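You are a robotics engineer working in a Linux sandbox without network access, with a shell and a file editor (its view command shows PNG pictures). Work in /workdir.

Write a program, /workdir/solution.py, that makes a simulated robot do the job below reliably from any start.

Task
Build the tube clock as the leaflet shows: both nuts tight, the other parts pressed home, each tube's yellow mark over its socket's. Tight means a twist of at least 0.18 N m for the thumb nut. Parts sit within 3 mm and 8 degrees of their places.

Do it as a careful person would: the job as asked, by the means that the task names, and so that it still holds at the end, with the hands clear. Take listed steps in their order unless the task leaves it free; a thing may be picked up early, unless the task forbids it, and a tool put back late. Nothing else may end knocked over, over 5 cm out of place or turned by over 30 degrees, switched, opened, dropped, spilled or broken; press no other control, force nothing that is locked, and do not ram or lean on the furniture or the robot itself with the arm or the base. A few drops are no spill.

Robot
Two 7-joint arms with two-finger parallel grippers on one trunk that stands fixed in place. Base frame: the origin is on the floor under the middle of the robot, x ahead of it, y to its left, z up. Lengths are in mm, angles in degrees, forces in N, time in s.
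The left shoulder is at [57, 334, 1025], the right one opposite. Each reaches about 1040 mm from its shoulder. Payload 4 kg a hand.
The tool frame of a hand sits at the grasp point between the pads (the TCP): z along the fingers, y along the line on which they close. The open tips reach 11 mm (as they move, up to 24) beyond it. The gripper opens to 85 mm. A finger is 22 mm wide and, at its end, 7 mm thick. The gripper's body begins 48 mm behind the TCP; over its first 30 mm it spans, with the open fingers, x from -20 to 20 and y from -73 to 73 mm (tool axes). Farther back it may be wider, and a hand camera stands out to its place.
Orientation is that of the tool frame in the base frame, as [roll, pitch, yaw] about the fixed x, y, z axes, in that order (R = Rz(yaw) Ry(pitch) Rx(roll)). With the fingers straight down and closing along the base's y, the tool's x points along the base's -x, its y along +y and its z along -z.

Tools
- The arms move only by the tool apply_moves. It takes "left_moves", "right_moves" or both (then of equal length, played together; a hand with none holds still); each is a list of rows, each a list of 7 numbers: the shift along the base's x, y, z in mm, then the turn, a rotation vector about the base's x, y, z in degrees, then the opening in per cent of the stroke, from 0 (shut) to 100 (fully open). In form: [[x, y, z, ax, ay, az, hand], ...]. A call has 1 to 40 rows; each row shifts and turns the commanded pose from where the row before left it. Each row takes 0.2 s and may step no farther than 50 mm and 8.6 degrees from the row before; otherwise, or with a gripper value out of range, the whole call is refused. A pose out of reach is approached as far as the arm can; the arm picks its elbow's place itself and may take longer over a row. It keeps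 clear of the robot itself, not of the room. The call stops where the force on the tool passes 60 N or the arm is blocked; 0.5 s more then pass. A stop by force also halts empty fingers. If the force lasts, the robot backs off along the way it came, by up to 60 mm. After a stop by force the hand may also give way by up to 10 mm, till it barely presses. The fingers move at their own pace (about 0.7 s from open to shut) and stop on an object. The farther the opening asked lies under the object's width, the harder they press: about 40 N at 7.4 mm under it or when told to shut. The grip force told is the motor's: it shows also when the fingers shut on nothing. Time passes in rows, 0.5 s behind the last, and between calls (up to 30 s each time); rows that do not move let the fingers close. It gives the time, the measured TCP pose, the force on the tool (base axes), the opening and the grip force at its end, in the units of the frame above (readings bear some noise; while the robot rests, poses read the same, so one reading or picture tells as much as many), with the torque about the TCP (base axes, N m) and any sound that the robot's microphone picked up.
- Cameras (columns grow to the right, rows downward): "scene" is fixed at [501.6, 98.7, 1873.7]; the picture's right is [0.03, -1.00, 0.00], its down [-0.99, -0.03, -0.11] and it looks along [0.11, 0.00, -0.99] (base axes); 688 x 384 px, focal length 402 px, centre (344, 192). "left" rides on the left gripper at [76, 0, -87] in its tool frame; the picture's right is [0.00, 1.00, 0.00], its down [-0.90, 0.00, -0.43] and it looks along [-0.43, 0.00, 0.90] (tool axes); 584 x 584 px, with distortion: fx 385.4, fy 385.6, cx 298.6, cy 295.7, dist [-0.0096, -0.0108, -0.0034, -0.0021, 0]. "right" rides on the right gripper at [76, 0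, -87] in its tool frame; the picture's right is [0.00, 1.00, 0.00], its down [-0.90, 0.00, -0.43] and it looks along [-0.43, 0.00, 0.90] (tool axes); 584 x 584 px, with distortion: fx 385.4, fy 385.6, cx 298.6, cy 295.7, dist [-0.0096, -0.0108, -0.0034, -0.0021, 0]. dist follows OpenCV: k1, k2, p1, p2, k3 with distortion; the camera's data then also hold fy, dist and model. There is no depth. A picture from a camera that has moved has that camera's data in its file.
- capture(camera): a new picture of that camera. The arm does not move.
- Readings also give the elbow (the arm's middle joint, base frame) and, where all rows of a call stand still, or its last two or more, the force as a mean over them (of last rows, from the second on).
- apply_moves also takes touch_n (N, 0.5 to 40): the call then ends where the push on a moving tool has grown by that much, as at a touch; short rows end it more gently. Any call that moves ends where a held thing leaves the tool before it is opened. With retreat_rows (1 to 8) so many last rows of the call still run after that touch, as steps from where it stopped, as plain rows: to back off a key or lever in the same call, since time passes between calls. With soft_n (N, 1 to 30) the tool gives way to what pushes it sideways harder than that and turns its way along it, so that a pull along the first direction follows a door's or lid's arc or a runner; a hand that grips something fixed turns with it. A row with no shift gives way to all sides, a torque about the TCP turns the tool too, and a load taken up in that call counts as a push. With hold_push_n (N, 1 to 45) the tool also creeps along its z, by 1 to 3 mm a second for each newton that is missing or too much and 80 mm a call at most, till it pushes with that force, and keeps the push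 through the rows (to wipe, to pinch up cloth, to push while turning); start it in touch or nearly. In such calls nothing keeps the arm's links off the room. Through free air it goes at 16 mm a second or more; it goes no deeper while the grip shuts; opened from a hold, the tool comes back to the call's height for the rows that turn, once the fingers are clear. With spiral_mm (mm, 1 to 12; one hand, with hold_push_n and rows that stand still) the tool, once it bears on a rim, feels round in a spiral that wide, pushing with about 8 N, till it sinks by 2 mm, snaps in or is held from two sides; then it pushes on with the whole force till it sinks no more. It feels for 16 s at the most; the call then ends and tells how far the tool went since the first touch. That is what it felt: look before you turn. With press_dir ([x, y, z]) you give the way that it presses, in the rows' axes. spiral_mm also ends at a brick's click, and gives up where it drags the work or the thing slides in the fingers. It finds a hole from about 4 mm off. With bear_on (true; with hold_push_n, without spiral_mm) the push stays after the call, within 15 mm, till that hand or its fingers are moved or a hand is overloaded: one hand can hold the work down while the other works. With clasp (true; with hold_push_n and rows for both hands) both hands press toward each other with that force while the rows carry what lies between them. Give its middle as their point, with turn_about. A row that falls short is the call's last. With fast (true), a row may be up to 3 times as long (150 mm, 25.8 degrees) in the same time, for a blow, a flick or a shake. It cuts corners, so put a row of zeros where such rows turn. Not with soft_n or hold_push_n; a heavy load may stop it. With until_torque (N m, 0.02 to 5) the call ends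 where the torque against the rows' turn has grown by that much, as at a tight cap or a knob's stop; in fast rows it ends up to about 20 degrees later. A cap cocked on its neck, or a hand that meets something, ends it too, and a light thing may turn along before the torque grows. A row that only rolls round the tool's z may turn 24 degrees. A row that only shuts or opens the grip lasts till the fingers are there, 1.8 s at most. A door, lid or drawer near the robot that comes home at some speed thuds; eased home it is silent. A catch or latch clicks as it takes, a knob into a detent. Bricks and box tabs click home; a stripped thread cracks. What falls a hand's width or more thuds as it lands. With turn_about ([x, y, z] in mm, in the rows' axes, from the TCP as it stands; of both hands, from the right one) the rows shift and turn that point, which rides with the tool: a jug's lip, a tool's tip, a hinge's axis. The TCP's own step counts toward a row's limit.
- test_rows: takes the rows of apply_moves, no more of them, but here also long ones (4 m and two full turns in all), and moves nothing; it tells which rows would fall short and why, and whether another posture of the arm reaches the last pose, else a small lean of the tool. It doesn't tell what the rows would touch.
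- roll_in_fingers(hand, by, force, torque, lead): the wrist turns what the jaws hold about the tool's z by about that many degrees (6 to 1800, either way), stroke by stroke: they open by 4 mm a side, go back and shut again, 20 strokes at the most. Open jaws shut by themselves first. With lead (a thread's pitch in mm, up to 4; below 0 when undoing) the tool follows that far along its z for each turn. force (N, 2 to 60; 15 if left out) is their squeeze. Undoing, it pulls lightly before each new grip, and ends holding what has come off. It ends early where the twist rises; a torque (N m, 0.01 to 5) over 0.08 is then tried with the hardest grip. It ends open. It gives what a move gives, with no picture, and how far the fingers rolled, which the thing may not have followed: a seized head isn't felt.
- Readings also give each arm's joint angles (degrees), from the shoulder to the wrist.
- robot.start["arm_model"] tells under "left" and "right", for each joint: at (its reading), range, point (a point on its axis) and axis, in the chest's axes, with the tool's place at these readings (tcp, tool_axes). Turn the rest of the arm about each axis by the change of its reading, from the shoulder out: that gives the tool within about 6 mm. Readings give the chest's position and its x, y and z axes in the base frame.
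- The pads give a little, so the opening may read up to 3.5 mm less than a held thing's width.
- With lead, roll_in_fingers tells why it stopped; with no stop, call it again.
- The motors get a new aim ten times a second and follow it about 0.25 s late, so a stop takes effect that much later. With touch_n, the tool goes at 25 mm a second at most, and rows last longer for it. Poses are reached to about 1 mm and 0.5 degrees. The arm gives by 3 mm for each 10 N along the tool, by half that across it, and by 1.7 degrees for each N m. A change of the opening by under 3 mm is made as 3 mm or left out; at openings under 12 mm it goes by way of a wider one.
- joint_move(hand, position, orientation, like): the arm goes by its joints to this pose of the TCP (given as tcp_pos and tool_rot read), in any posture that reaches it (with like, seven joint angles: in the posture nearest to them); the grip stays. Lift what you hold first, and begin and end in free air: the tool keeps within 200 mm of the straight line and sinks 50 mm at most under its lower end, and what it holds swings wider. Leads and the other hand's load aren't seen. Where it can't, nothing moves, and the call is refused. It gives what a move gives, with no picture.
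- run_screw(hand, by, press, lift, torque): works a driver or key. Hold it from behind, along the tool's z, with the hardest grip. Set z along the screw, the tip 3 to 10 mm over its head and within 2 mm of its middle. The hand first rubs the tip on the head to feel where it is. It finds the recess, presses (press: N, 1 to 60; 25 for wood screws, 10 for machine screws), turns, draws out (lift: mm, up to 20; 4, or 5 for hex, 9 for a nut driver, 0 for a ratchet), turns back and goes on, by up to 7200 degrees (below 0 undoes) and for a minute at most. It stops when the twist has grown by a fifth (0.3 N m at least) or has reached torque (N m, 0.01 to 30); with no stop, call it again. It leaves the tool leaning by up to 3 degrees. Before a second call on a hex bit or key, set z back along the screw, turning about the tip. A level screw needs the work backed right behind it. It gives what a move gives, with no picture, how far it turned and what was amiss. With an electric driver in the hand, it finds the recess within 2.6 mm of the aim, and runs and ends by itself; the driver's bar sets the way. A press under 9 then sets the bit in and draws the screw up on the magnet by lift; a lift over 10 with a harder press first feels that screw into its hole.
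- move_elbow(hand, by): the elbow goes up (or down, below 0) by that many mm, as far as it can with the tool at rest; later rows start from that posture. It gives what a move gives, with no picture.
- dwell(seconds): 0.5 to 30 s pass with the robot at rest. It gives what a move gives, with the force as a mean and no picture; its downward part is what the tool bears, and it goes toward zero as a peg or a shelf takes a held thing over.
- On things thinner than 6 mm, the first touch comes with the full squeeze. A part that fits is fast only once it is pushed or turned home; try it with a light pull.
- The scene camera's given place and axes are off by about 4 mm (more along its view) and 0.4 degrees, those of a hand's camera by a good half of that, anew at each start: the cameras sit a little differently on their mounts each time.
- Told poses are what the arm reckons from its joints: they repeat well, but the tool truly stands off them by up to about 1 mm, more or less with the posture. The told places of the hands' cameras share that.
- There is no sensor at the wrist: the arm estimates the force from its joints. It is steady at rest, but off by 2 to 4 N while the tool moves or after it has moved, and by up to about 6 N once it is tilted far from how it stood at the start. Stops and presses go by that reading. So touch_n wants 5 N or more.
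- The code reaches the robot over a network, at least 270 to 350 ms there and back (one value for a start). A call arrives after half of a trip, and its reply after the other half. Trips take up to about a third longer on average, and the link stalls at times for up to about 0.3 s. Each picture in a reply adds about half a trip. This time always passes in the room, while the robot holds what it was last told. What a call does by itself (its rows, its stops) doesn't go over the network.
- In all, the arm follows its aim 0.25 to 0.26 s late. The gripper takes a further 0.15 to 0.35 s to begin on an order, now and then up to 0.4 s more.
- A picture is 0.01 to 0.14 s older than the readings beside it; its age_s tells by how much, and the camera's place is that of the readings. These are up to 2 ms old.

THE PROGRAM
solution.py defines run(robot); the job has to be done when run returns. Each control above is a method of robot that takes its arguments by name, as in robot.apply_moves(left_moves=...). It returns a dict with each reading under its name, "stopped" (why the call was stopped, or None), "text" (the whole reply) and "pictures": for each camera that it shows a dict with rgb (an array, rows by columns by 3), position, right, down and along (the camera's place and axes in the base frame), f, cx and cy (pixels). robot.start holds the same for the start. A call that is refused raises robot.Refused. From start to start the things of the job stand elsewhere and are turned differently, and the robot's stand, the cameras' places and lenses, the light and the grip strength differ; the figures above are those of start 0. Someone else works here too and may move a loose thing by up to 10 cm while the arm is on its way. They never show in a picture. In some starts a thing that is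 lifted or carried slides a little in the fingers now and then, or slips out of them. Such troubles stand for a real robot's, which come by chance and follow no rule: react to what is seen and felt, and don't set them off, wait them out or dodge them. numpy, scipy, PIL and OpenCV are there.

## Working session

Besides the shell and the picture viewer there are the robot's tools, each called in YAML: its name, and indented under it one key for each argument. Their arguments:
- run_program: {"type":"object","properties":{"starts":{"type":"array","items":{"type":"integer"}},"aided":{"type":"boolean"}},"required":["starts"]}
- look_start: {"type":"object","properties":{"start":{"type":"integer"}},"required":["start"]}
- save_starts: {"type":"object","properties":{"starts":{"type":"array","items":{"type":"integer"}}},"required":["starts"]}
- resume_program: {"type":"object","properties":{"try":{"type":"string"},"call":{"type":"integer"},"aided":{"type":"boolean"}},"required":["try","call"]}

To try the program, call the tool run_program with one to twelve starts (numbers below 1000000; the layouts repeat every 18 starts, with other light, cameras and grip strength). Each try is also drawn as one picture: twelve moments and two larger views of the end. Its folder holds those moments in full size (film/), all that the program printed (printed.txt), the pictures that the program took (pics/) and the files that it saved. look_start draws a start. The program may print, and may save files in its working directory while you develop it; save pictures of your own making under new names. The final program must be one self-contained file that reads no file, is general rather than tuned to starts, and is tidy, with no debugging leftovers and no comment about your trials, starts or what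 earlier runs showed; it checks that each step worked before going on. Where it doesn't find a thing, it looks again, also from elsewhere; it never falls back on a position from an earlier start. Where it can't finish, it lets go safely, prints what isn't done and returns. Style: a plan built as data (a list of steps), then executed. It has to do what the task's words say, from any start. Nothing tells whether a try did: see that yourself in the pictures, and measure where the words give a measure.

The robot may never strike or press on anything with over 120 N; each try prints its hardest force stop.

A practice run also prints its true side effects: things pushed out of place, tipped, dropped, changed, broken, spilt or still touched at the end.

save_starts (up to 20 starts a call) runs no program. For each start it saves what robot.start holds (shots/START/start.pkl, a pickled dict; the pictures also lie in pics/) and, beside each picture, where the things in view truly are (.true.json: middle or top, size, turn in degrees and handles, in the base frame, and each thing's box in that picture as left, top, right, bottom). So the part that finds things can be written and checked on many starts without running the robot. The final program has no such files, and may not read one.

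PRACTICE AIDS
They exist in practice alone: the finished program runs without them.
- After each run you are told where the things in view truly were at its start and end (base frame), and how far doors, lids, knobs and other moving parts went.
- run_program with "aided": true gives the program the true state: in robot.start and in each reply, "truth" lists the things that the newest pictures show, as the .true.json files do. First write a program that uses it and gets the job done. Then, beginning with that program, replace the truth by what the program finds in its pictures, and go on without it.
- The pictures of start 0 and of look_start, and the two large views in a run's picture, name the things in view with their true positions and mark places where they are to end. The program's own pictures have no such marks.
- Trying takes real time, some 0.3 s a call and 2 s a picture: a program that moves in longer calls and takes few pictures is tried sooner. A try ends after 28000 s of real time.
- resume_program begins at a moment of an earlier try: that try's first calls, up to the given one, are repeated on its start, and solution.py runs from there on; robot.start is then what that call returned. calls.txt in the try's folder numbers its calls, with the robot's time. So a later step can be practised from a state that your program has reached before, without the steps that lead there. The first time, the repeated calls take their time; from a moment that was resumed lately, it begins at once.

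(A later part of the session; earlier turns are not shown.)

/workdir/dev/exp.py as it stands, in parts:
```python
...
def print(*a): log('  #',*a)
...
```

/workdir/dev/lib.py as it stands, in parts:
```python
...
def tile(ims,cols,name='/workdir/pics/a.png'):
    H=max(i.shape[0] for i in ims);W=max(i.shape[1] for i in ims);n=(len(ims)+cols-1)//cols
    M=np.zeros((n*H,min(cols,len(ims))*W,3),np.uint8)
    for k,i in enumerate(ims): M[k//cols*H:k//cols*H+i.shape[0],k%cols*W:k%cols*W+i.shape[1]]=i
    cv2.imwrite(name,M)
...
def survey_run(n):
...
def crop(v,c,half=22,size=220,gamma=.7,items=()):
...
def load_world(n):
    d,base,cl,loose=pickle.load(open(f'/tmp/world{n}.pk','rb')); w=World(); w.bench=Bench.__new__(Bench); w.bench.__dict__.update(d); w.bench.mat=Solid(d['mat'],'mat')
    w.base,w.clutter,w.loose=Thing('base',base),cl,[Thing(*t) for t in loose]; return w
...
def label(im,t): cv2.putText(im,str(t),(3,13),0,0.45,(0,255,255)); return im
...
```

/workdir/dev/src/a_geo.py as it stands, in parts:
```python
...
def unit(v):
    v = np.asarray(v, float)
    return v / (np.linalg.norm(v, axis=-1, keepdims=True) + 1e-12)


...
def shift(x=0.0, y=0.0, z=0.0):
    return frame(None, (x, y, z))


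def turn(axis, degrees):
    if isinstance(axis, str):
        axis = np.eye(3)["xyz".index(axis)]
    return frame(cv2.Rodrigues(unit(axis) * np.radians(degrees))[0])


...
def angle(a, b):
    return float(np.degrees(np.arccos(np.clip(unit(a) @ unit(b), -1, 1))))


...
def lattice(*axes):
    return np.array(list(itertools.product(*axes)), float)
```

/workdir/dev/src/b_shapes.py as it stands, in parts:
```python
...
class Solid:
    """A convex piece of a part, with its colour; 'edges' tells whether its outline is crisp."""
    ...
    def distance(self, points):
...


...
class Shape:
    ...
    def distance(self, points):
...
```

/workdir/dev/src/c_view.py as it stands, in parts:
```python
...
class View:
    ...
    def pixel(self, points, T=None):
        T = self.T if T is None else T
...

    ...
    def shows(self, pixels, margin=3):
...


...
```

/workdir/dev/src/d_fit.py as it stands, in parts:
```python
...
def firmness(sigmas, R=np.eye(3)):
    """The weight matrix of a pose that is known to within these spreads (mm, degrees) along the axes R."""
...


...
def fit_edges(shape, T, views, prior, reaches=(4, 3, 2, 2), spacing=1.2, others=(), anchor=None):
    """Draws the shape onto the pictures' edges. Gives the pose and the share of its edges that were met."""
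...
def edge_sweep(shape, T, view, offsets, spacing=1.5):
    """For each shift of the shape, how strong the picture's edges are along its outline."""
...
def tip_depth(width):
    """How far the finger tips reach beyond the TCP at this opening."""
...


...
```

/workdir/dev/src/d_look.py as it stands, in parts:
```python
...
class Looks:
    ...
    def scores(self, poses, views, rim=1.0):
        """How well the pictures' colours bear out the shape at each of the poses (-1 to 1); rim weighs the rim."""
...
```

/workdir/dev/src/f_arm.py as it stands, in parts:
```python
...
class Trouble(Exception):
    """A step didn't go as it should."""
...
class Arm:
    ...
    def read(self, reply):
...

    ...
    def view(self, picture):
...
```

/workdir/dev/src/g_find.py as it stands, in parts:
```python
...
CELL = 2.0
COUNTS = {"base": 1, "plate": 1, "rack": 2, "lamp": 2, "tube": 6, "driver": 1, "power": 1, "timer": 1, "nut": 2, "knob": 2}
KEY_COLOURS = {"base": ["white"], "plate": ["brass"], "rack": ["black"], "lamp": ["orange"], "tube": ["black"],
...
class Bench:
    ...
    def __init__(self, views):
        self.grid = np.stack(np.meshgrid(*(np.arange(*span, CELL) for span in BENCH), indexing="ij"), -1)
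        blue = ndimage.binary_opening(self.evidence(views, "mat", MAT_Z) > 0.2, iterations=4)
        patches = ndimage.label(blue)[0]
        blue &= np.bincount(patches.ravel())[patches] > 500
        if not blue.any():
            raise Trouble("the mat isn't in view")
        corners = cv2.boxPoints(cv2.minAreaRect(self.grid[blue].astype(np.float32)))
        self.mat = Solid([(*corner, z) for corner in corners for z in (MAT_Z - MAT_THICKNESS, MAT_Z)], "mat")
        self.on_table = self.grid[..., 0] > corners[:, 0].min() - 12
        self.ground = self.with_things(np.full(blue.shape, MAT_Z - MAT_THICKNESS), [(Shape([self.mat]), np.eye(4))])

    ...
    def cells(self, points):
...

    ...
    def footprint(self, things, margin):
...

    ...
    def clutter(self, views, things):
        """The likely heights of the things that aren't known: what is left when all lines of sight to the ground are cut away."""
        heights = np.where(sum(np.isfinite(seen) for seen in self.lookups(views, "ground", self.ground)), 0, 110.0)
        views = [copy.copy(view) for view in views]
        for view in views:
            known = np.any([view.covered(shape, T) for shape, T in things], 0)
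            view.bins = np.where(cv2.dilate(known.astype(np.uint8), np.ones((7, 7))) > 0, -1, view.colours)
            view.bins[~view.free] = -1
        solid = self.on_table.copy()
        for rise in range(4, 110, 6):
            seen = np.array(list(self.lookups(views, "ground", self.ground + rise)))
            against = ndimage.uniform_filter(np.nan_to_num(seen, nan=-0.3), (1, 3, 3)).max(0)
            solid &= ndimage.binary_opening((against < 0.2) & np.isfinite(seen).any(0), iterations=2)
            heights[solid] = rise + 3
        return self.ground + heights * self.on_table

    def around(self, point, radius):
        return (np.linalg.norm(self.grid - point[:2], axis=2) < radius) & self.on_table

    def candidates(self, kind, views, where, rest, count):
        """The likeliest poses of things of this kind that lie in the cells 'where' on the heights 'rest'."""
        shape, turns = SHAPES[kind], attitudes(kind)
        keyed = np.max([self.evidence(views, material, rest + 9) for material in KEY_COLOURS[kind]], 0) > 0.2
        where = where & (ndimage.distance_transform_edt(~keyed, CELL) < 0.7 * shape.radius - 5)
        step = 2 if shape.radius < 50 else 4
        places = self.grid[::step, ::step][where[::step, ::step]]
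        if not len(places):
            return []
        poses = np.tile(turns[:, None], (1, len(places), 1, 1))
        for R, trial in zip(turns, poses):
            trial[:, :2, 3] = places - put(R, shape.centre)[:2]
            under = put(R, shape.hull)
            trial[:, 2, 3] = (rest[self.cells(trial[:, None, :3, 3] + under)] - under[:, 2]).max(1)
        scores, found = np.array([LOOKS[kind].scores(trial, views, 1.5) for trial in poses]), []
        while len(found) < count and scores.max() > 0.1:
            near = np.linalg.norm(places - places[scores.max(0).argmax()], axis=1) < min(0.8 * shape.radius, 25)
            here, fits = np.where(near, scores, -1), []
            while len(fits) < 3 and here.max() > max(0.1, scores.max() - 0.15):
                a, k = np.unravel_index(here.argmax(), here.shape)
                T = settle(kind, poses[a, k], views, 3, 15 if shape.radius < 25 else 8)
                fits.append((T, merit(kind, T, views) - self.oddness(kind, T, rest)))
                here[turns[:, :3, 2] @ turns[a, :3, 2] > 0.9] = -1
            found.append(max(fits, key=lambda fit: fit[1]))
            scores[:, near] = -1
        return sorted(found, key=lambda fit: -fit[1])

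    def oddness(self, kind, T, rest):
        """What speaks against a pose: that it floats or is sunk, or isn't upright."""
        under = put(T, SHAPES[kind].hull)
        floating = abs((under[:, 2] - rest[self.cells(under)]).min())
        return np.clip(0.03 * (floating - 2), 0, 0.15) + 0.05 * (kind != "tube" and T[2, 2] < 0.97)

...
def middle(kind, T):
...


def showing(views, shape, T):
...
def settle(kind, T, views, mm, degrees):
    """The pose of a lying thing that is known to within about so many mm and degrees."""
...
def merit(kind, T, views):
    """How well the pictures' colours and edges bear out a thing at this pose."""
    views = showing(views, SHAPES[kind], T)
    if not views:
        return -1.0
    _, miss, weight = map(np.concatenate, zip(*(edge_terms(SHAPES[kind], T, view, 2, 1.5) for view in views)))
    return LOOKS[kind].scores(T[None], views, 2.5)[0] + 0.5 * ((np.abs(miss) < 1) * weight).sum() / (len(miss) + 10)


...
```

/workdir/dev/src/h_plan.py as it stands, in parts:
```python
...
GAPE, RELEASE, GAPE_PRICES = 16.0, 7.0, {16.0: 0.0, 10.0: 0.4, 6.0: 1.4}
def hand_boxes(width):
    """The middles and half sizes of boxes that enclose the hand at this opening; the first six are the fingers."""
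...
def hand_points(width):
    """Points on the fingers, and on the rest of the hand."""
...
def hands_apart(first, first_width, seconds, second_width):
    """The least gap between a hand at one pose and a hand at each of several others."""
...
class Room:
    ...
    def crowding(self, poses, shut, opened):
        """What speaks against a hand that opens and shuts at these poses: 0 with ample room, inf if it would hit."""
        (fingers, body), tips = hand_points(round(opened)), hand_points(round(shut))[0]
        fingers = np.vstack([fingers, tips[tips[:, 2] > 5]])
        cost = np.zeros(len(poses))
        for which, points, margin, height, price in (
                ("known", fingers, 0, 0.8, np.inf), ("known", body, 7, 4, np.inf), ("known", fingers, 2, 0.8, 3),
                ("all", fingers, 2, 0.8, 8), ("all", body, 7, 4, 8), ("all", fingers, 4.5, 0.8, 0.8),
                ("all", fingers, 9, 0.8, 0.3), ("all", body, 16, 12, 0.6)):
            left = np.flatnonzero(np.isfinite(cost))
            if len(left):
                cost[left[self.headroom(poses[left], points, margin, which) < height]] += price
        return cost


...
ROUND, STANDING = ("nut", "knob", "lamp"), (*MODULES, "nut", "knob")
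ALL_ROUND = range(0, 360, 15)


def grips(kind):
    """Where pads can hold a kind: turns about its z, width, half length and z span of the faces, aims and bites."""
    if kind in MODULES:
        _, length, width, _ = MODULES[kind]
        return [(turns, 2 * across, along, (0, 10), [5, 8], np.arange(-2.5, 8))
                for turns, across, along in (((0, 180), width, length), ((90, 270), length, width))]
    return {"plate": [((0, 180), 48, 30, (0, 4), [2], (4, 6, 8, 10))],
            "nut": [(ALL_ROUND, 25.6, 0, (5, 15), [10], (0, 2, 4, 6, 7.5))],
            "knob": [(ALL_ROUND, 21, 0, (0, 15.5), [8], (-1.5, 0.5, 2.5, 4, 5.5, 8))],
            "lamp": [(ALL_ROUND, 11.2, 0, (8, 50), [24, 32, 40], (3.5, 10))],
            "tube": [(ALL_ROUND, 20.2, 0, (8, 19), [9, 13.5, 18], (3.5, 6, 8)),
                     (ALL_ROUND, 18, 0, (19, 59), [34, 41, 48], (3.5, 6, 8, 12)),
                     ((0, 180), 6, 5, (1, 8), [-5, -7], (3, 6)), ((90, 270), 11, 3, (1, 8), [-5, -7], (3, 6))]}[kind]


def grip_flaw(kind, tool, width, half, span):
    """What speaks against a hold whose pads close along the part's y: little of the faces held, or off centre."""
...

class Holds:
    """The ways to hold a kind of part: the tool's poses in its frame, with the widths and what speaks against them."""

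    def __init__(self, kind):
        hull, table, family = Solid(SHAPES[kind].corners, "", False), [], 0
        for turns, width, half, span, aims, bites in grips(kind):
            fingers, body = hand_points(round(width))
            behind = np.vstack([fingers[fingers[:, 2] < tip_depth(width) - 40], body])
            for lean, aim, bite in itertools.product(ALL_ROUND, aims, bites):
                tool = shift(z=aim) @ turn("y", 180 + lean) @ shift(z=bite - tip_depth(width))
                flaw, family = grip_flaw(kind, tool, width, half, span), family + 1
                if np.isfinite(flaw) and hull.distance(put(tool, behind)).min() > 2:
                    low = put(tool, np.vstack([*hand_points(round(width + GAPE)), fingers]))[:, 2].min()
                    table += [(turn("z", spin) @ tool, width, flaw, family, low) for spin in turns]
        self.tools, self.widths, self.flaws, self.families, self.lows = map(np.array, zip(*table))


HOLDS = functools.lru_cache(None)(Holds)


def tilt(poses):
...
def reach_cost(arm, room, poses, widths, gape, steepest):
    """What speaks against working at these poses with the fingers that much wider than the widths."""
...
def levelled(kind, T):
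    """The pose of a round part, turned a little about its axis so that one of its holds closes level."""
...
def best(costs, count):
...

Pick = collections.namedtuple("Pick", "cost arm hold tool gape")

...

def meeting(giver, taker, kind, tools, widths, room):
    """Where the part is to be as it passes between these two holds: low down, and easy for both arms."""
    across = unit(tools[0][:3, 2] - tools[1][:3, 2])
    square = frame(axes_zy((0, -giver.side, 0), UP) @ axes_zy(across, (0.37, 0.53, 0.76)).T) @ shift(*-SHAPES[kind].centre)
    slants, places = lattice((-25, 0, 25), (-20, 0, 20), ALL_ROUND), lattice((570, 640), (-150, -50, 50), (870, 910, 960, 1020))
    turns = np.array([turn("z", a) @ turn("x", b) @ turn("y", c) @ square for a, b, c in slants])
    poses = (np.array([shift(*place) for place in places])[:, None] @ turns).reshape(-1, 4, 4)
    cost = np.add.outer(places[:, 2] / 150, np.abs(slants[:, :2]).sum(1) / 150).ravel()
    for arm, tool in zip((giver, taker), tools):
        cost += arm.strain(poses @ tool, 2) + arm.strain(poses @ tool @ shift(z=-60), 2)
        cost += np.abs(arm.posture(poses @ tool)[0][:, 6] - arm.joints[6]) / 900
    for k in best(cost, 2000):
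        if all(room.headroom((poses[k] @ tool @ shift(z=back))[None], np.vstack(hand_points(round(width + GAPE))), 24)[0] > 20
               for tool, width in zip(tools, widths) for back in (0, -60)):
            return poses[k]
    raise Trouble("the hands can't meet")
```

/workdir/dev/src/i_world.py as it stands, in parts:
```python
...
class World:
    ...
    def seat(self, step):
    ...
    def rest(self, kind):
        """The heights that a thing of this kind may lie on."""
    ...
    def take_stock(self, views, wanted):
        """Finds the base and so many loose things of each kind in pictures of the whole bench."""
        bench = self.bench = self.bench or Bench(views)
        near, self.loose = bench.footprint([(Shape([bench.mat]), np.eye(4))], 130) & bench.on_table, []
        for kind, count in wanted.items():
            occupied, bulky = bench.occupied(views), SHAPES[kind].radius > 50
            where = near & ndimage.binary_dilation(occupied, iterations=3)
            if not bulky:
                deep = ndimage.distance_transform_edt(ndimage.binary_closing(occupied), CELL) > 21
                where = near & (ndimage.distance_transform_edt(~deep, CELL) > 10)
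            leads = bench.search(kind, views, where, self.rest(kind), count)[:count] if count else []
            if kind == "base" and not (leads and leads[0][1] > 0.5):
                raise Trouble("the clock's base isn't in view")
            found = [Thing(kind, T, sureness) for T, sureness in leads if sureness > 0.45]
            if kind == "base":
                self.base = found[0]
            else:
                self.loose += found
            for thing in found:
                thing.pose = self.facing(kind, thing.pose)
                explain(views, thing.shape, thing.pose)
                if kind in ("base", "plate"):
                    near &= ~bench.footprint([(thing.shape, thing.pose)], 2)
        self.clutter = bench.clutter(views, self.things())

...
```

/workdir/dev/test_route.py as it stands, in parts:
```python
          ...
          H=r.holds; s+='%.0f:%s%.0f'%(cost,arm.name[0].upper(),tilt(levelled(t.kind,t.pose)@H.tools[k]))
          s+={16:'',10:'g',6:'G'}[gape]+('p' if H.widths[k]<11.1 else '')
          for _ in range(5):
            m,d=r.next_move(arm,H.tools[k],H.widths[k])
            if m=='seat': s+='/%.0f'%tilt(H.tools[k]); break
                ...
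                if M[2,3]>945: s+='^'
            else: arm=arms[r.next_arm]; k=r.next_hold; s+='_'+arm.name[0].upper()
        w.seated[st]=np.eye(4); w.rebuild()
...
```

View /workdir/pics/a.png

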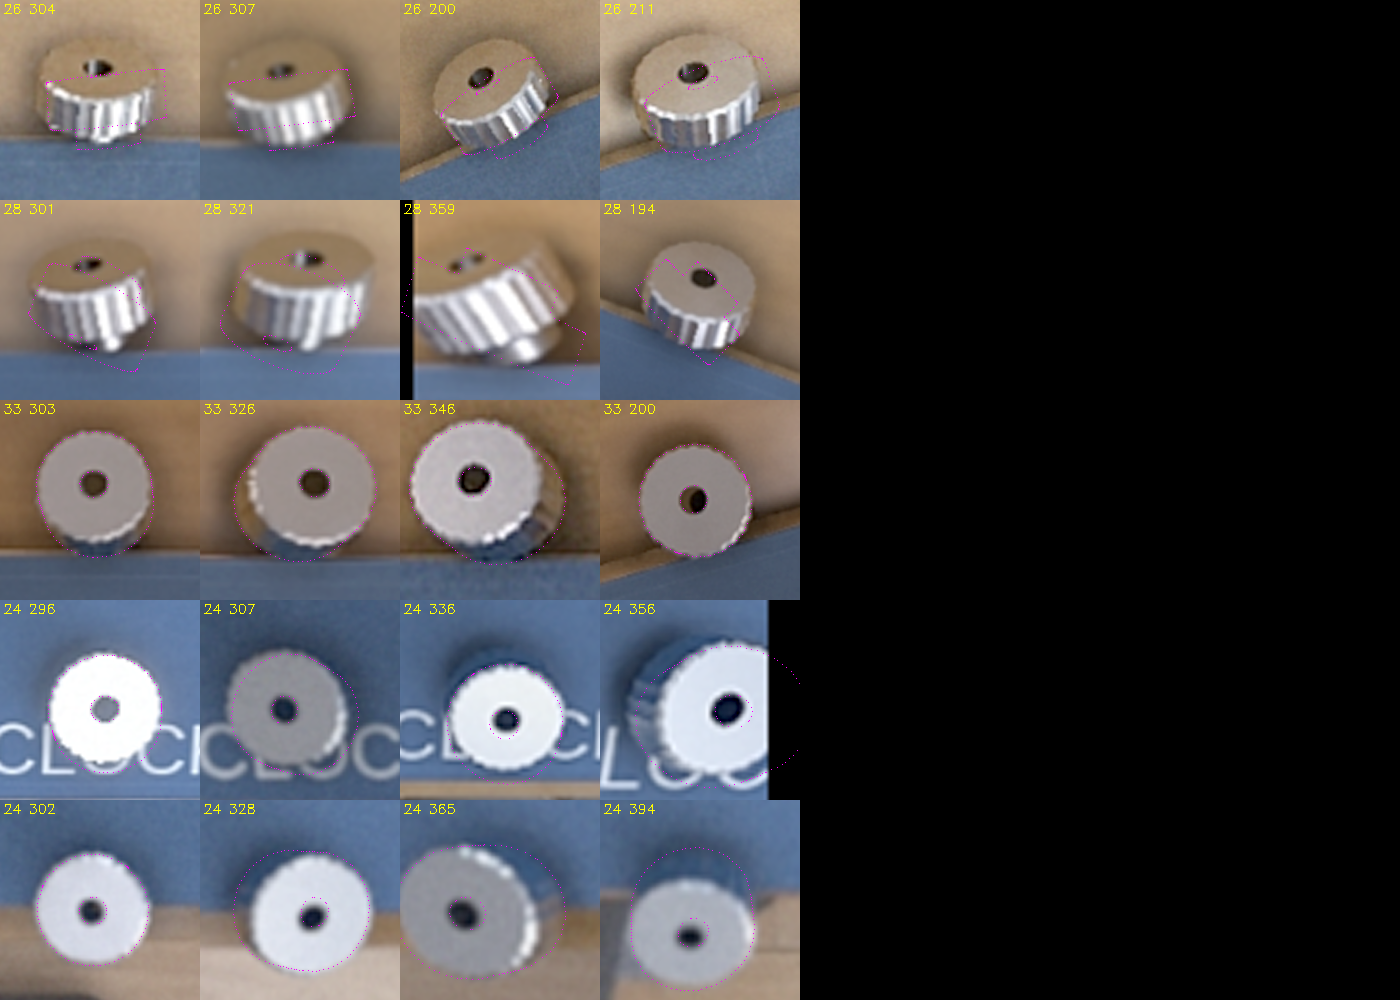

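```bash
cd /workdir && python - <<'E'
p='dev/src/g_find.py'; s=open(p).read()
s=s.replace('''        poses = np.tile(turns[:, None], (1, len(places), 1, 1))
        for R, trial in zip(turns, poses):
            trial[:, :2, 3] = places - put(R, shape.centre)[:2]
            under = put(R, shape.hull)
            trial[:, 2, 3] = (rest[self.cells(trial[:, None, :3, 3] + under)] - under[:, 2]).max(1)
''','''        poses = self.lying(shape, turns, places, rest)
''')
s=s.replace('''    def candidates(self, kind, views, where, rest, count):''','''    def lying(self, shape, turns, places, rest):
        """For each of the turns and places, the pose in which the shape rests there."""
        poses = np.tile(turns[:, None], (1, len(places), 1, 1))
        for R, trial in zip(turns, poses):
            trial[:, :2, 3] = places - put(R, shape.centre)[:2]
            under = put(R, shape.hull)
            trial[:, 2, 3] = (rest[self.cells(trial[:, None, :3, 3] + under)] - under[:, 2]).max(1)
        return poses

    def traced(self, kind, views, place, rest):
        """Poses near the place that are found by edges alone, as a mirroring thing needs it."""
        shape, trials = SHAPES[kind], []
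        leans = [turn("z", yaw) @ turn("x", lean) for lean in (25, 42, 58, 90) for yaw in range(0, 360, 24)]
        places = place + lattice(*[np.arange(-7, 7.1, 1.0)] * 2)
        for poses in self.lying(shape, np.array([np.eye(4), turn("x", 180), *leans]), places, rest):
            T = poses[len(poses) // 2]
            shifts = poses[:, :3, 3] - T[:3, 3]
            strength = sum((edge_sweep(shape, T, view, shifts) for view in showing(views, shape, T)[-3:]), 0 * shifts[:, 0])
            trials.append((strength.max() * (1.15 if T[2, 2] > 0.99 else 1), poses[strength.argmax()]))
        prior = firmness([2, 2, 2, 6, 6, 6])
        return [fit_edges(shape, T, showing(views, shape, T), prior, (4, 3, 2, 2), 1.0)[0]
                for strength, T in sorted(trials, key=lambda trial: -trial[0])[:6] if strength]

    def candidates(self, kind, views, where, rest, count):''')
s=s.replace('''            near = np.linalg.norm(places - places[scores.max(0).argmax()], axis=1) < min(0.8 * shape.radius, 25)
            here, fits = np.where(near, scores, -1), []
''','''            place = places[scores.max(0).argmax()]
            near = np.linalg.norm(places - place, axis=1) < min(0.8 * shape.radius, 25)
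            here, fits = np.where(near, scores, -1), []
''')
s=s.replace('''                T = settle(kind, poses[a, k], views, 3, 15 if shape.radius < 25 else 8)
                fits.append((T, merit(kind, T, views) - self.oddness(kind, T, rest)))
                here[turns[:, :3, 2] @ turns[a, :3, 2] > 0.9] = -1
            found.append(max(fits, key=lambda fit: fit[1]))
''','''                fits.append(settle(kind, poses[a, k], views, 3, 15 if shape.radius < 25 else 8))
                here[turns[:, :3, 2] @ turns[a, :3, 2] > 0.9] = -1
            fits += self.traced(kind, views, place, rest) if kind == "nut" else []
            found.append(max(((T, merit(kind, T, views) - self.oddness(kind, T, rest)) for T in fits), key=lambda fit: fit[1]))
''')
s=s.replace('''    return LOOKS[kind].scores(T[None], views, 2.5)[0] + 0.5 * ((np.abs(miss) < 1) * weight).sum() / (len(miss) + 10)''','''    colours, edges = LOOKS[kind].scores(T[None], views, 2.5)[0], ((np.abs(miss) < 1) * weight).sum() / (len(miss) + 10)
    return 0.5 * colours + edges if kind == "nut" else colours + 0.5 * edges''')
open(p,'w').write(s)
E
cat > dev/x.py <<'E'
exec(open('/workdir/dev/lib.py').read())
ims=[]
for n in (26,28,33,24):
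    arms,S,C,T=survey_run(n); vs=[a.view(p['pic']) for a,p in S]; w=load_world(n); b=w.bench; rest=w.rest('nut')
    for t in [t for t in T if 'nut' in t['name'] and (t['tilt']>10 or n==24)]+([{'centre':[700,-395,760],'tilt':180}] if n==28 else []):
        t0=time.time(); c=np.array(t['centre']); f=b.candidates('nut',vs,b.around(c,10),rest,1)
        print(n,c,t['tilt'],[(middle('nut',P).round(),round(angle(P[:3,2],UP)),round(s,2)) for P,s in f],round(time.time()-t0,1))
        P=f[0][0]; sh=showing(vs,SHAPES['nut'],P)
        sh=sorted(sh,key=lambda v:np.linalg.norm(v.eye-c))[:4]; cs=[a.view(p['pic']) for a,p in C]; cs=[v for v in cs if v.shows(v.pixel(c),20) and np.linalg.norm(v.eye-c)<230][:3]
        if cs: print('  close',[(middle('nut',P).round(),round(angle(P[:3,2],UP)),round(s,2)) for P,s in b.candidates('nut',cs,b.around(c,10),rest,1)])
        row=[label(crop(v,c,24,160,items=[(SHAPES['nut'],P)]),'%d %.0f'%(n,np.linalg.norm(v.eye-c))) for v in sh+cs][:4]; ims+=row+[row[0]*0]*(4-len(row))
tile(ims,8)
E
python dev/x.py
```

```text
26 [771.  10. 762.] 57 [(array([773.,   9., 762.]), 47, np.float64(0.56))] 1.4
  close [(array([772.,  11., 763.]), 60, np.float64(0.93))]
28 [822. -35. 762.] 54 [(array([822., -33., 760.]), 54, np.float64(0.62))] 1.3
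  close [(array([821., -34., 761.]), 56, np.float64(0.96))]
28 [ 700 -395  760] 180 [(array([ 702., -394.,  762.]), 48, np.float64(0.72))] 1.2
  close [(array([ 703., -396.,  762.]), 49, np.float64(0.53))]
33 [774. 103. 759.] 24 [(array([774., 104., 759.]), 26, np.float64(1.07))] 1.2
  close [(array([773., 104., 758.]), 26, np.float64(1.08))]
24 [528.  28. 769.] 0 [(array([528.,  29., 771.]), 3, np.float64(0.86))] 1.4
24 [ 505. -194.  769.] 0 [(array([ 504., -193.,  770.]), 1, np.float64(0.88))] 1.5
```

View /workdir/pics/a.png

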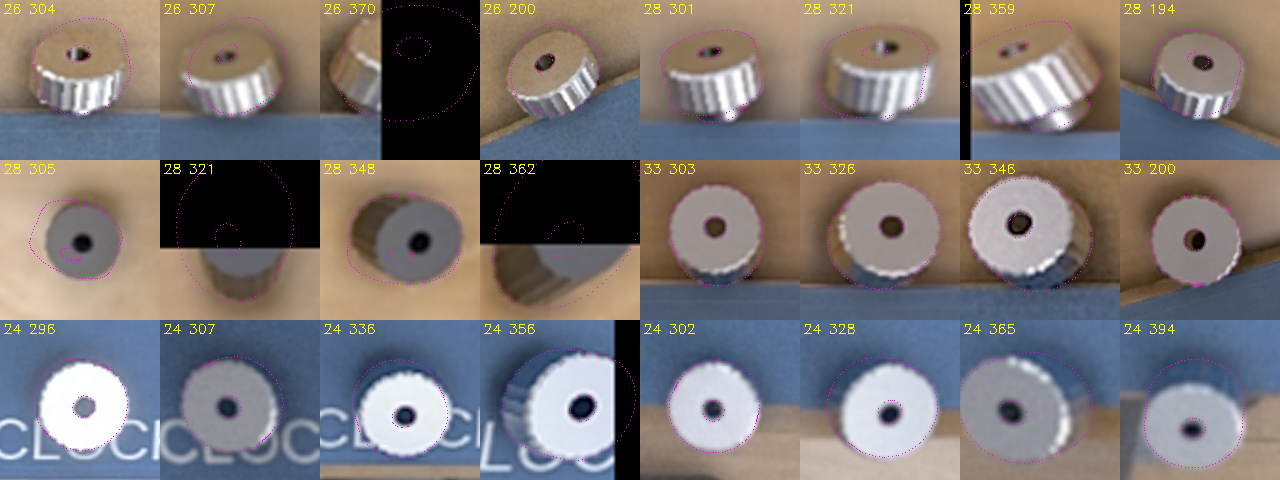

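```bash
cd /workdir; for s in 0 5 16; do awk '/== state .* thumb nut 1/{on=1} /== state .* knob 1/{exit} on' runs/017_start$s/log.txt | grep -E "roll|touch \[|spiral \[|confirm|^    > .*(twist|tight|slip|rolled)" | sed -E 's/by=.*force=20//; s/ J \[.*//' | cut -c1-200 | tail -n 13; echo; done; cat runs/017_start12/printed.txt | tail -5; python - <<'E'
import json
t=json.load(open('/workdir/start0/pics/000_scene.true.json')) if __import__('os').path.exists('/workdir/start0/pics/000_scene.true.json') else None
import glob; f=glob.glob('/workdir/shots/*/*/*scene*.true.json')+glob.glob('/workdir/shots/*/*scene*.true.json'); print(sorted({x['name'] for g in f for x in (lambda j: j if isinstance(j,list) else j['things'])(json.load(open(g)))}))
E
```

```text
  # confirm 0.68 False
  # touch [-0.2  0.7  4.7  0.2 -0.1  0.2]
184 roll_ r  [689.4, -57.2, 854.4] F [0.1, -0.3, -2.6] M [0.05, -0.04, -0.16] w 38.4 0
    > fingers rolled: 770.0
  # rolled 2.2
185 roll_ r  [689.4, -57.3, 851.8] F [1.6, -0.1, -3.0] M [0.01, 0.19, -0.07] w 38.4 0
    > fingers rolled: 900.0
  # rolled -0.4
186 roll_ r  [689.4, -58.2, 849.7] F [1.4, -1.6, -2.9] M [0.17, 0.15, -0.11] w 38.7 0
    > fingers rolled: 522.0
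    > stopped: the twist at the wrist rose to the torque asked for
  # rolled -2.5
  # confirm 0.85 False

  # confirm 0.92 False
  # touch [-0.4 -0.2  5.9  0.1  0.2  0.1]
186 roll_ r  [713.8, -59.9, 852.6] F [0.1, -2.1, 2.7] M [0.4, -0.16, 0.18] w 38.4 0
    > fingers rolled: 1030.0
  # rolled 2.6
187 roll_ r  [713.3, -60.3, 850.7] F [-0.1, -0.1, -1.0] M [0.09, 0.09, 0.18] w 38.1 0
    > fingers rolled: 900.0
  # rolled 0.7
188 roll_ r  [713.6, -60.1, 849.2] F [-0.5, 0.6, 0.6] M [-0.09, -0.02, -0.04] w 38.4 0
    > fingers rolled: 244.0
    > stopped: the twist at the wrist rose to the torque asked for
  # rolled -0.8
  # confirm 0.78 False

  # confirm 0.91 False
  # touch [ 0.3  0.5  6.  -0.2  0.1  0.1]
196 roll_ r  [689.0, -58.0, 855.3] F [2.2, 0.0, -2.2] M [0.03, 0.36, 0.22] w 39.7 0
    > fingers rolled: 780.0
  # rolled 3.5
197 roll_ r  [689.0, -58.2, 851.8] F [1.2, 0.2, -2.8] M [0.09, 0.08, 0.2] w 38.7 0
    > fingers rolled: 900.0
  # rolled 0.0
198 roll_ r  [689.3, -58.4, 850.2] F [2.0, 0.2, -1.7] M [-0.03, 0.29, 0.09] w 39.0 0
    > fingers rolled: 502.0
    > stopped: the twist at the wrist rose to the torque asked for
  # rolled -1.6
  # confirm 0.84 False

ALL real 2704
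['colon lamp', 'cover plate', 'driver module', 'number tube', 'power module', 'setting knob', 'thumb nut', 'timer module']
```

```bash
cd /workdir && ls runs/017_start12/film | tail -5; python - <<'E'
import cv2,glob
f=sorted(glob.glob('/workdir/runs/017_start12/film/*'))
for x in f[-3:]: print(x,cv2.imread(x).shape)
im=cv2.imread(f[-1]); cv2.imwrite('/workdir/pics/a.png',im)
E
```

```text
07_530s.png
08_766s.png
09_974s.png
10_1335s.png
11_1419s.png
/workdir/runs/017_start12/film/09_974s.png (400, 640, 3)
/workdir/runs/017_start12/film/10_1335s.png (400, 640, 3)
/workdir/runs/017_start12/film/11_1419s.png (400, 640, 3)
```

View /workdir/pics/a.png

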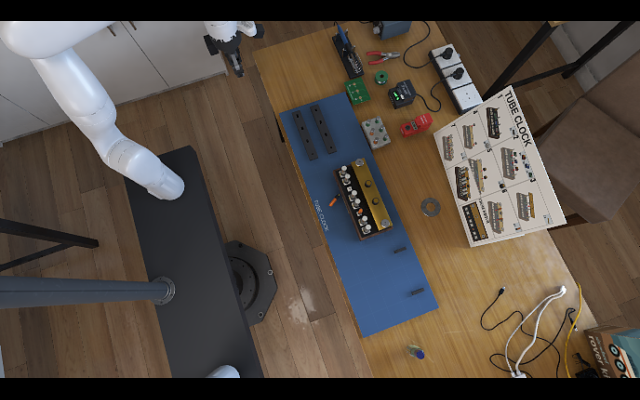

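```bash
cd /workdir && python - <<'E'
p='dev/src/h_plan.py'; s=open(p).read()
s=s.replace('''        (fingers, body), tips = hand_points(round(opened)), hand_points(round(shut))[0]''','''        (fingers, body), tips = hand_points(round(min(opened, STROKE))), hand_points(round(shut))[0]''')
s=s.replace('''("known", fingers, 0, 0.8, np.inf), ("known", body, 7, 4, np.inf), ("known", fingers, 2, 0.8, 3),
''','''("known", fingers, 0, 0.8, np.inf), ("known", body, 3, 2, np.inf),
                ("known", fingers, 2, 0.8, 3), ("known", body, 7, 4, 4),
''')
s=s.replace('''ALL_ROUND = range(0, 360, 15)
''','''ALL_ROUND = range(0, 360, 15)
LEANS = (*ALL_ROUND, -22.5, -7.5, 7.5, 22.5)
''')
s=s.replace("(-1.5, 0.5, 2.5, 4, 5.5, 8))]","(-1.5, -0.7, 0.5, 2.5, 4, 5.5, 8))]")
old=s[s.index('class Holds:'):s.index('HOLDS = ')]
new='''class Holds:
    """The ways to hold a kind of part: the tool's poses in its frame, with the widths and what speaks against them."""

    def __init__(self, kind):
        hull, table = Solid(SHAPES[kind].corners, "", False), []
        for turns, width, half, span, aims, bites in grips(kind):
            fingers, body = hand_points(round(width))
            behind = np.vstack([fingers[fingers[:, 2] < tip_depth(width) - 40], body])
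            for lean, aim, bite in itertools.product(LEANS, aims, bites):
                tool = shift(z=aim) @ turn("y", 180 + lean) @ shift(z=bite - tip_depth(width))
                flaw = grip_flaw(kind, tool, width, half, span)
                if np.isfinite(flaw) and hull.distance(put(tool, behind)).min() > 2:
                    table += [(turn("z", spin) @ tool, width, flaw, len(table)) for spin in turns]
        for bite, roll in itertools.product((4, 6), (-90, 90)) if kind == "tube" else ():
            end_to_end = shift(z=35) @ turn("y", 90) @ turn("z", roll) @ shift(z=bite - tip_depth(70))
            table += [(turn("z", spin) @ end_to_end, 70, 3.0, len(table)) for spin in ALL_ROUND]
        self.tools, self.widths, self.flaws, self.families = map(np.array, zip(*table))


'''
s=s.replace(old,new)
old=s[s.index('Pick = collections'):s.index('def meeting(')]
new='''def resting(kind):
    """The attitudes in which a part stays put on the mat, each with its lowest point at z = 0."""
    on_side = [turn("x", 90) @ turn("z", roll) for roll in range(45, 316, 15)]
    ways = {"plate": [np.eye(4)], "nut": [np.eye(4), turn("x", 180)], "knob": [np.eye(4), turn("x", 180)],
            "lamp": on_side, "tube": on_side}.get(kind) or [turn("x", roll) for roll in (0, 90, 180, 270)]
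    return np.array([shift(z=-put(way, SHAPES[kind].corners)[:, 2].min()) @ way for way in ways])


Pick = collections.namedtuple("Pick", "cost arm hold tool gape")


class Route:
    """The cheapest way for a part to its seat: straight there, from hand to hand, or laid down and taken anew."""

    HAND_OVER, SET_DOWN, DETOUR = 4.0, 4.5, 13.0

    def __init__(self, arms, kind, goal, room, detours=0):
        self.arms, self.kind, self.goal, self.room, self.holds = arms, kind, goal, room, HOLDS(kind)
        holds, seats, self.ways = self.holds, {}, resting(kind)
        for arm in arms:
            costs = self.seating(arm, goal @ holds.tools, holds.widths)
            if kind in ROUND:
                costs = np.array(ndimage.minimum(costs, holds.families, holds.families))
            seats[arm] = costs + holds.flaws ** 2
        laying = self.laying(holds.tools, holds.widths, 0.8)
        self.anew = np.full(len(self.ways), np.inf if kind == "plate" else self.DETOUR * (1 + detours))
        if kind in STANDING:
            self.anew[0] = self.SET_DOWN + min((laying[:, 0] + holds.flaws + seats[arm]).min() for arm in arms)
        self.onward = {arm: holds.flaws + np.minimum(seats[arm], (laying + self.anew).min(1)) for arm in arms}

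    def other(self, arm):
        return self.arms[1 - self.arms.index(arm)]

    def seating(self, arm, poses, widths):
        cost = reach_cost(arm, self.room, poses, widths, RELEASE, 4 if self.kind == "nut" else 48)
        if self.kind == "tube":
            eyes = unit((poses[:, :3, :3] @ MOUNT[:3, 3] + poses[:, :3, 3] - self.goal[:3, 3]) @ self.goal[:3, :2])
            cost += np.clip(eyes[:, 1] + 0.55, 0, 0.7) + 3 * (widths > 19)
        return cost

    def laying(self, tools, widths, least):
        """For each hold and each resting attitude, what speaks against laying the part down that way."""
        ups = self.ways[:, 2, :3] @ tools[:, :3, :3]
        clear = tools[:, :3, 3] @ self.ways[:, 2, :3].T + self.ways[:, 2, 3]
        for width in np.unique(widths):
            middles, halves = map(np.vstack, zip(hand_boxes(width), hand_boxes(min(width + GAPE, STROKE))))
            some = widths == width
            clear[some] += (ups[some] @ middles.T - np.abs(ups[some]) @ halves.T).min(-1)
        slant = np.degrees(np.arccos(np.clip(-ups[..., 2], -1, 1)))
        return np.where((clear > least) & (slant < 53), (slant / 45) ** 2, np.inf)

    def seat_now(self, arm, tool, width):
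        """The cost of seating the part from this hold, and its turn about its own z in the seat."""
        spins = np.array([turn("z", spin) for spin in (range(0, 360, 10) if self.kind in ROUND else [0])])
        costs = self.seating(arm, self.goal @ spins @ tool, np.full(len(spins), width))
        return costs.min(), spins[costs.argmin()]

    def passing(self, tool, width, some):
        """What speaks against passing the part from this hold to each of some holds of the table."""
        tools, widths = self.holds.tools[some], self.holds.widths[some]
        facing = -tools[:, :3, 2] @ tool[:3, 2]
        apart = np.where((facing > -0.35) & (widths < 60), 99.0, 0.0)
        for other in np.unique(widths):
            for gape in (0, GAPE):
                left = np.flatnonzero((widths == other) & (apart > 1.5))
                if len(left):
                    gaps = hands_apart(tool, min(width + gape, STROKE), tools[left], other + gape)
                    apart[left] = np.minimum(apart[left], gaps)
        cost = self.HAND_OVER + 0.3 * np.clip(8 - apart, 0, None) + 4 * np.clip(-facing, 0, None)
        return np.where(apart > 1.5, cost, np.inf)

    def hand_over(self, arm, tool, width, twice=False, limit=np.inf):
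        """The cost from here on if the other hand takes the part, and the hold in which it does."""
        holds, onward = self.holds, self.onward[self.other(arm)]
        useful = np.where(onward < min(limit - self.HAND_OVER, self.DETOUR), onward, np.inf)
        some = np.flatnonzero(holds.flaws < 0.6)[::11] if twice else best(useful, 400 if self.kind == "tube" else 1500)
        costs = self.passing(tool, width, some) + (holds.flaws[some] if twice else onward[some])
        if twice:
            some, costs = some[best(costs, 50)], costs[best(costs, 50)]
            for n, k in enumerate(some):
                costs[n] += self.hand_over(self.other(arm), holds.tools[k], holds.widths[k], limit=limit - costs[n])[0]
                limit = min(limit, costs[n])
        return (costs.min(), some[costs.argmin()]) if len(some) else (np.inf, None)

    def next_move(self, arm, tool, width, flaw):
        """What to do with a part in this hold, and the detail of it."""
        seating, spin = self.seat_now(arm, tool, width)
        laying = self.laying(tool[None], np.array([width]), -1.0)[0] + self.anew
        moves = [(seating + flaw ** 2, "seat", spin), (laying.min(), "lay down", self.ways[laying.argmin()])]
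        for twice in (False, True):
            cost, hold = self.hand_over(arm, tool, width, twice, min(move[0] for move in moves))
            moves.append((cost, "pass", hold))
        cost, move, detail = min(moves, key=lambda move: move[0])
        if np.isinf(cost):
            raise Trouble(f"there is no way to seat the {self.kind} from this hold")
        return move, detail

    def pick(self, T, room, favoured=None):
        """The best way to take the part from the pose T. A favoured tool pose is kept if it can be."""
        holds, poses, found = self.holds, levelled(self.kind, T) @ self.holds.tools, (np.inf, None, None)
        extra = 6 * np.abs(poses[:, 2, 1]) * (self.kind in (*ROUND, "tube"))
        if favoured is not None:
            extra += 0.5 * np.linalg.norm(poses[:, :3, :3] - favoured[:3, :3], axis=(1, 2))
        gapes = {arm: np.array([reach_cost(arm, room, poses, holds.widths, gape, 62) + price
                                for gape, price in GAPE_PRICES.items()]) for arm in self.arms}
        costs = {arm: gapes[arm].min(0) + extra for arm in self.arms}
        for arm in self.arms:
            k = (costs[arm] + self.onward[arm]).argmin()
            found = min(found, (costs[arm][k] + self.onward[arm][k], arm, k), key=lambda way: way[0])
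        for twice, count in ((False, 90), (True, 4)):
            for arm in self.arms:
                order = best(costs[arm] + holds.flaws, len(poses))
                if self.kind in ROUND:
                    order = order[np.sort(np.unique(holds.families[order], return_index=True)[1])]
                for k in order[:count]:
                    cost = costs[arm][k] + holds.flaws[k]
                    if cost + self.HAND_OVER * (1 + twice) < found[0]:
                        cost += self.hand_over(arm, holds.tools[k], holds.widths[k], twice, found[0] - cost)[0]
                        found = min(found, (cost, arm, k), key=lambda way: way[0])
        cost, arm, k = found
        return Pick(cost, arm, k, poses[k], list(GAPE_PRICES)[gapes[arm][:, k].argmin()]) if arm else Pick(*found, None, 0)


'''
s=s.replace(old,new)
s=s.replace("np.vstack(hand_points(round(width + GAPE))), 24)","np.vstack(hand_points(round(min(width + GAPE, STROKE)))), 24)")
open(p,'w').write(s)

p='dev/src/g_find.py'; s=open(p).read()
s=s.replace('"timer": 1, "nut": 2, "knob": 2}','"timer": 1, "knob": 2, "nut": 2}')
s=s.replace('''        self.on_table = self.grid[..., 0] > corners[:, 0].min() - 12
''','''        self.on_table, self.misled = self.grid[..., 0] > corners[:, 0].min() - 12, []
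''')
s=s.replace('''        """What speaks against a pose: that it floats or is sunk, or isn't upright."""
''','''        """What speaks against a pose: that it floats or is sunk, isn't upright, or has misled before."""
''').replace('''        return np.clip(0.03 * (floating - 2), 0, 0.15) + 0.05 * (kind != "tube" and T[2, 2] < 0.97)''','''        misled = sum(other == kind and np.linalg.norm(place - middle(kind, T)) < 12 for other, place in self.misled)
        return np.clip(0.03 * (floating - 2), 0, 0.15) + 0.05 * (kind != "tube" and T[2, 2] < 0.97) + 0.2 * misled''')
s=s.replace('''            heights[solid] = rise + 3
        return''','''            heights[solid] = rise + 3
        posts, count = ndimage.label(heights > 40)
        for post in (posts == n + 1 for n in range(count)):
            slim = 22 - CELL * np.sqrt(post.sum() / np.pi)
            if slim > 0:
                heights = np.maximum(heights, heights[post].max() * (ndimage.distance_transform_edt(~post, CELL) < slim))
        return''')
open(p,'w').write(s)

p='dev/src/i_world.py'; s=open(p).read()
s=s.replace('''                if kind in ("base", "plate"):
                    near &= ~bench.footprint([(thing.shape, thing.pose)], 2)
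''','''                if kind in ("base", "plate") or kind == "knob" and thing.sureness > 0.7:
                    near &= ~bench.footprint([(thing.shape, thing.pose)], 2)
''')
open(p,'w').write(s)
p='dev/test_route.py'; s=open(p).read()
s=s.replace("r.next_move(arm,H.tools[k],H.widths[k])","r.next_move(arm,H.tools[k],H.widths[k],H.flaws[k])").replace("            else: arm=arms[r.next_arm]; k=r.next_hold; s+='_'+arm.name[0].upper()","            else: s+='_' if d[2,2]>0.9 else '~'; break").replace("('p' if H.widths[k]<11.1 else '')","('p' if H.widths[k]<11.1 else 'e' if H.widths[k]==70 else '')")
open(p,'w').write(s)
p='dev/lib.py'; s=open(p).read()
s=s.replace("w.bench.__dict__.update(d); w.bench.mat","w.bench.misled=[]; w.bench.__dict__.update(d); w.bench.mat")
open(p,'w').write(s)
E
export OMP_NUM_THREADS=1; (python dev/test_stock.py 26 24 22 > /tmp/s1 & python dev/test_stock.py 28 27 33 > /tmp/s2; wait); cat /tmp/s1 /tmp/s2; (bash dev/all.sh dev/test_route.py > /tmp/route.txt 2>&1 &) ; sleep 330; cat /tmp/o1 /tmp/o2
```

```text
26 68s  nut61(305) 18
24 60s  timer95(5) 18
22 70s  tube92(5) power87(4) 18
0 15  dr5:R0_ ti12:R14>L_ . . . . . . . . . . . tu7:L15>R/0 tu18:L15g>R>L/0 tu19:L15g>R>L/0
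1 17  . . po8:R19_ . . . . . . . . . tu7:L15>R/0 tu9:L3>R>L/0 tu8:L5>R>L/0 tu9:L1>R>L/7
2 16  . . . . . . . . . . . . tu8:L2p>R/7 tu9:L2>R^>L/0 tu13:L3g>R/0 tu19:L16>R>L/0
3 11  dr!!![848 -14] ti6:R8_ . . nu5:R2_ . . kn3:R4g/7 . . . . . . tu7:L23>R/0 tu9:L0>R>L/15
4 13  . . . . nu5:R6_ nu15:R30_ . . . . . . . tu7:R17>L/0 tu17:L1e~ tu!!![547 364]
5 10  . ti4:R15/15 po10:R4>L/15 . . . . . . . . tu9:L16>R>L/0 tu11:L1g>R>L/0 tu19:L31e~ tu22:L0G>R>L/0 tu24:L15g>R/0
6 19  dr3:L8/15 ti8:L17g_ . . . . . . . . . . . . tu16:L15e~ tu16:L0e>R>L/0
7 10  . ti3:R15/15 po12:R1>L/15 . nu6:R11_ nu7:L26_ kn2:R15/15 . . . . . . tu7:R15>L/0 tu13:L15>R/0 tu19:L29>R>L/7
8 9  . . . . nu5:R2_ nu24:L13>R/0 . . . . . . . . tu9:L0>R^>L/0 tu!!![755  93]
9 21  . ti6:R7_ . . . nu22:L23g_ . . . . . tu8:L7g>R/15 . tu9:L0>R^>L/0 tu9:R0>L>R/0 tu16:L0e~
10 15  dr5:L21/15 . . . nu5:R8_ nu20:R27_ kn2:R15/15 kn13:R13~ . . . . . tu9:L15>R/0 tu10:L0Gp>R/0 tu17:L3e>R>L/0
11 12  . ti2:R7/7 po6:R15>L/0 . . . . . . . . . . . tu8:L0>R^>L/0 tu12:L15>R^>L/0
12 10  . ti7:R6_ po5:R1_ . . . . . . . . . . . . tu7:L15>R/0
13 10  dr9:R23_ . . . . nu8:R16_ . . . . . . . tu9:L1>R^>L/0 tu9:L2g>R^>L/0 tu!!![591 388]
14 10  . . . . . . . . . . . . . tu8:L4>R>L/0 tu14:L15G>R>L/7 tu!!![597 322]
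15 10  dr5:R1_ ti5:R1_ . . . nu!!![774 103] . . . . . . . tu7:L30>R/7 tu16:L15e~ tu17:L15e~
16 13  dr3:L1G/0 . . . nu5:R2_ nu5:R9_ . . . . . . . tu9:L11>R>L/0 . tu22:L3>R/0
17 10  dr2:L8/7 . po12:R15>L/0 . . . . . . . . . . tu7:L15>R/0 tu11:L15>R>L/0 tu25:L15ge>R^>L/0Traceback (most recent call last):
  File "/workdir/dev/test_stock.py", line 5, in <module>
    w=World(); w.take_stock(vs,COUNTS); t1=time.time()
               ~~~~~~~~~~~~^^^^^^^^^^^
  File "/workdir/dev/src/i_world.py", line 74, in take_stock
    leads = bench.search(kind, views, where, self.rest(kind), count)[:count] if count else []
            ~~~~~~~~~~~~^^^^^^^^^^^^^^^^^^^^^^^^^^^^^^^^^^^^^^^^^^^^
  File "/workdir/dev/src/g_find.py", line 158, in search
    for T, sureness in self.candidates(kind, views, where, rest, 2 * count + 8):
                       ~~~~~~~~~~~~~~~^^^^^^^^^^^^^^^^^^^^^^^^^^^^^^^^^^^^^^^^^
  File "/workdir/dev/src/g_find.py", line 143, in candidates
    fits += self.traced(kind, views, place, rest) if kind == "nut" else []
            ~~~~~~~~~~~^^^^^^^^^^^^^^^^^^^^^^^^^^
  File "/workdir/dev/src/g_find.py", line 121, in traced
    return [fit_edges(shape, T, showing(views, shape, T), prior, (4, 3, 2, 2), 1.0)[0]
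            ~~~~~~~~~^^^^^^^^^^^^^^^^^^^^^^^^^^^^^^^^^^^^^^^^^^^^^^^^^^^^^^^^^^^^^^
  File "/workdir/dev/src/d_fit.py", line 26, in fit_edges
    J, miss, weight = map(np.concatenate, zip(*(edge_terms(shape, T, v, reach, spacing, others) for v in views)))
    ^^^^^^^^^^^^^^^
ValueError: not enough values to unpack (expected 3, got 0)
```

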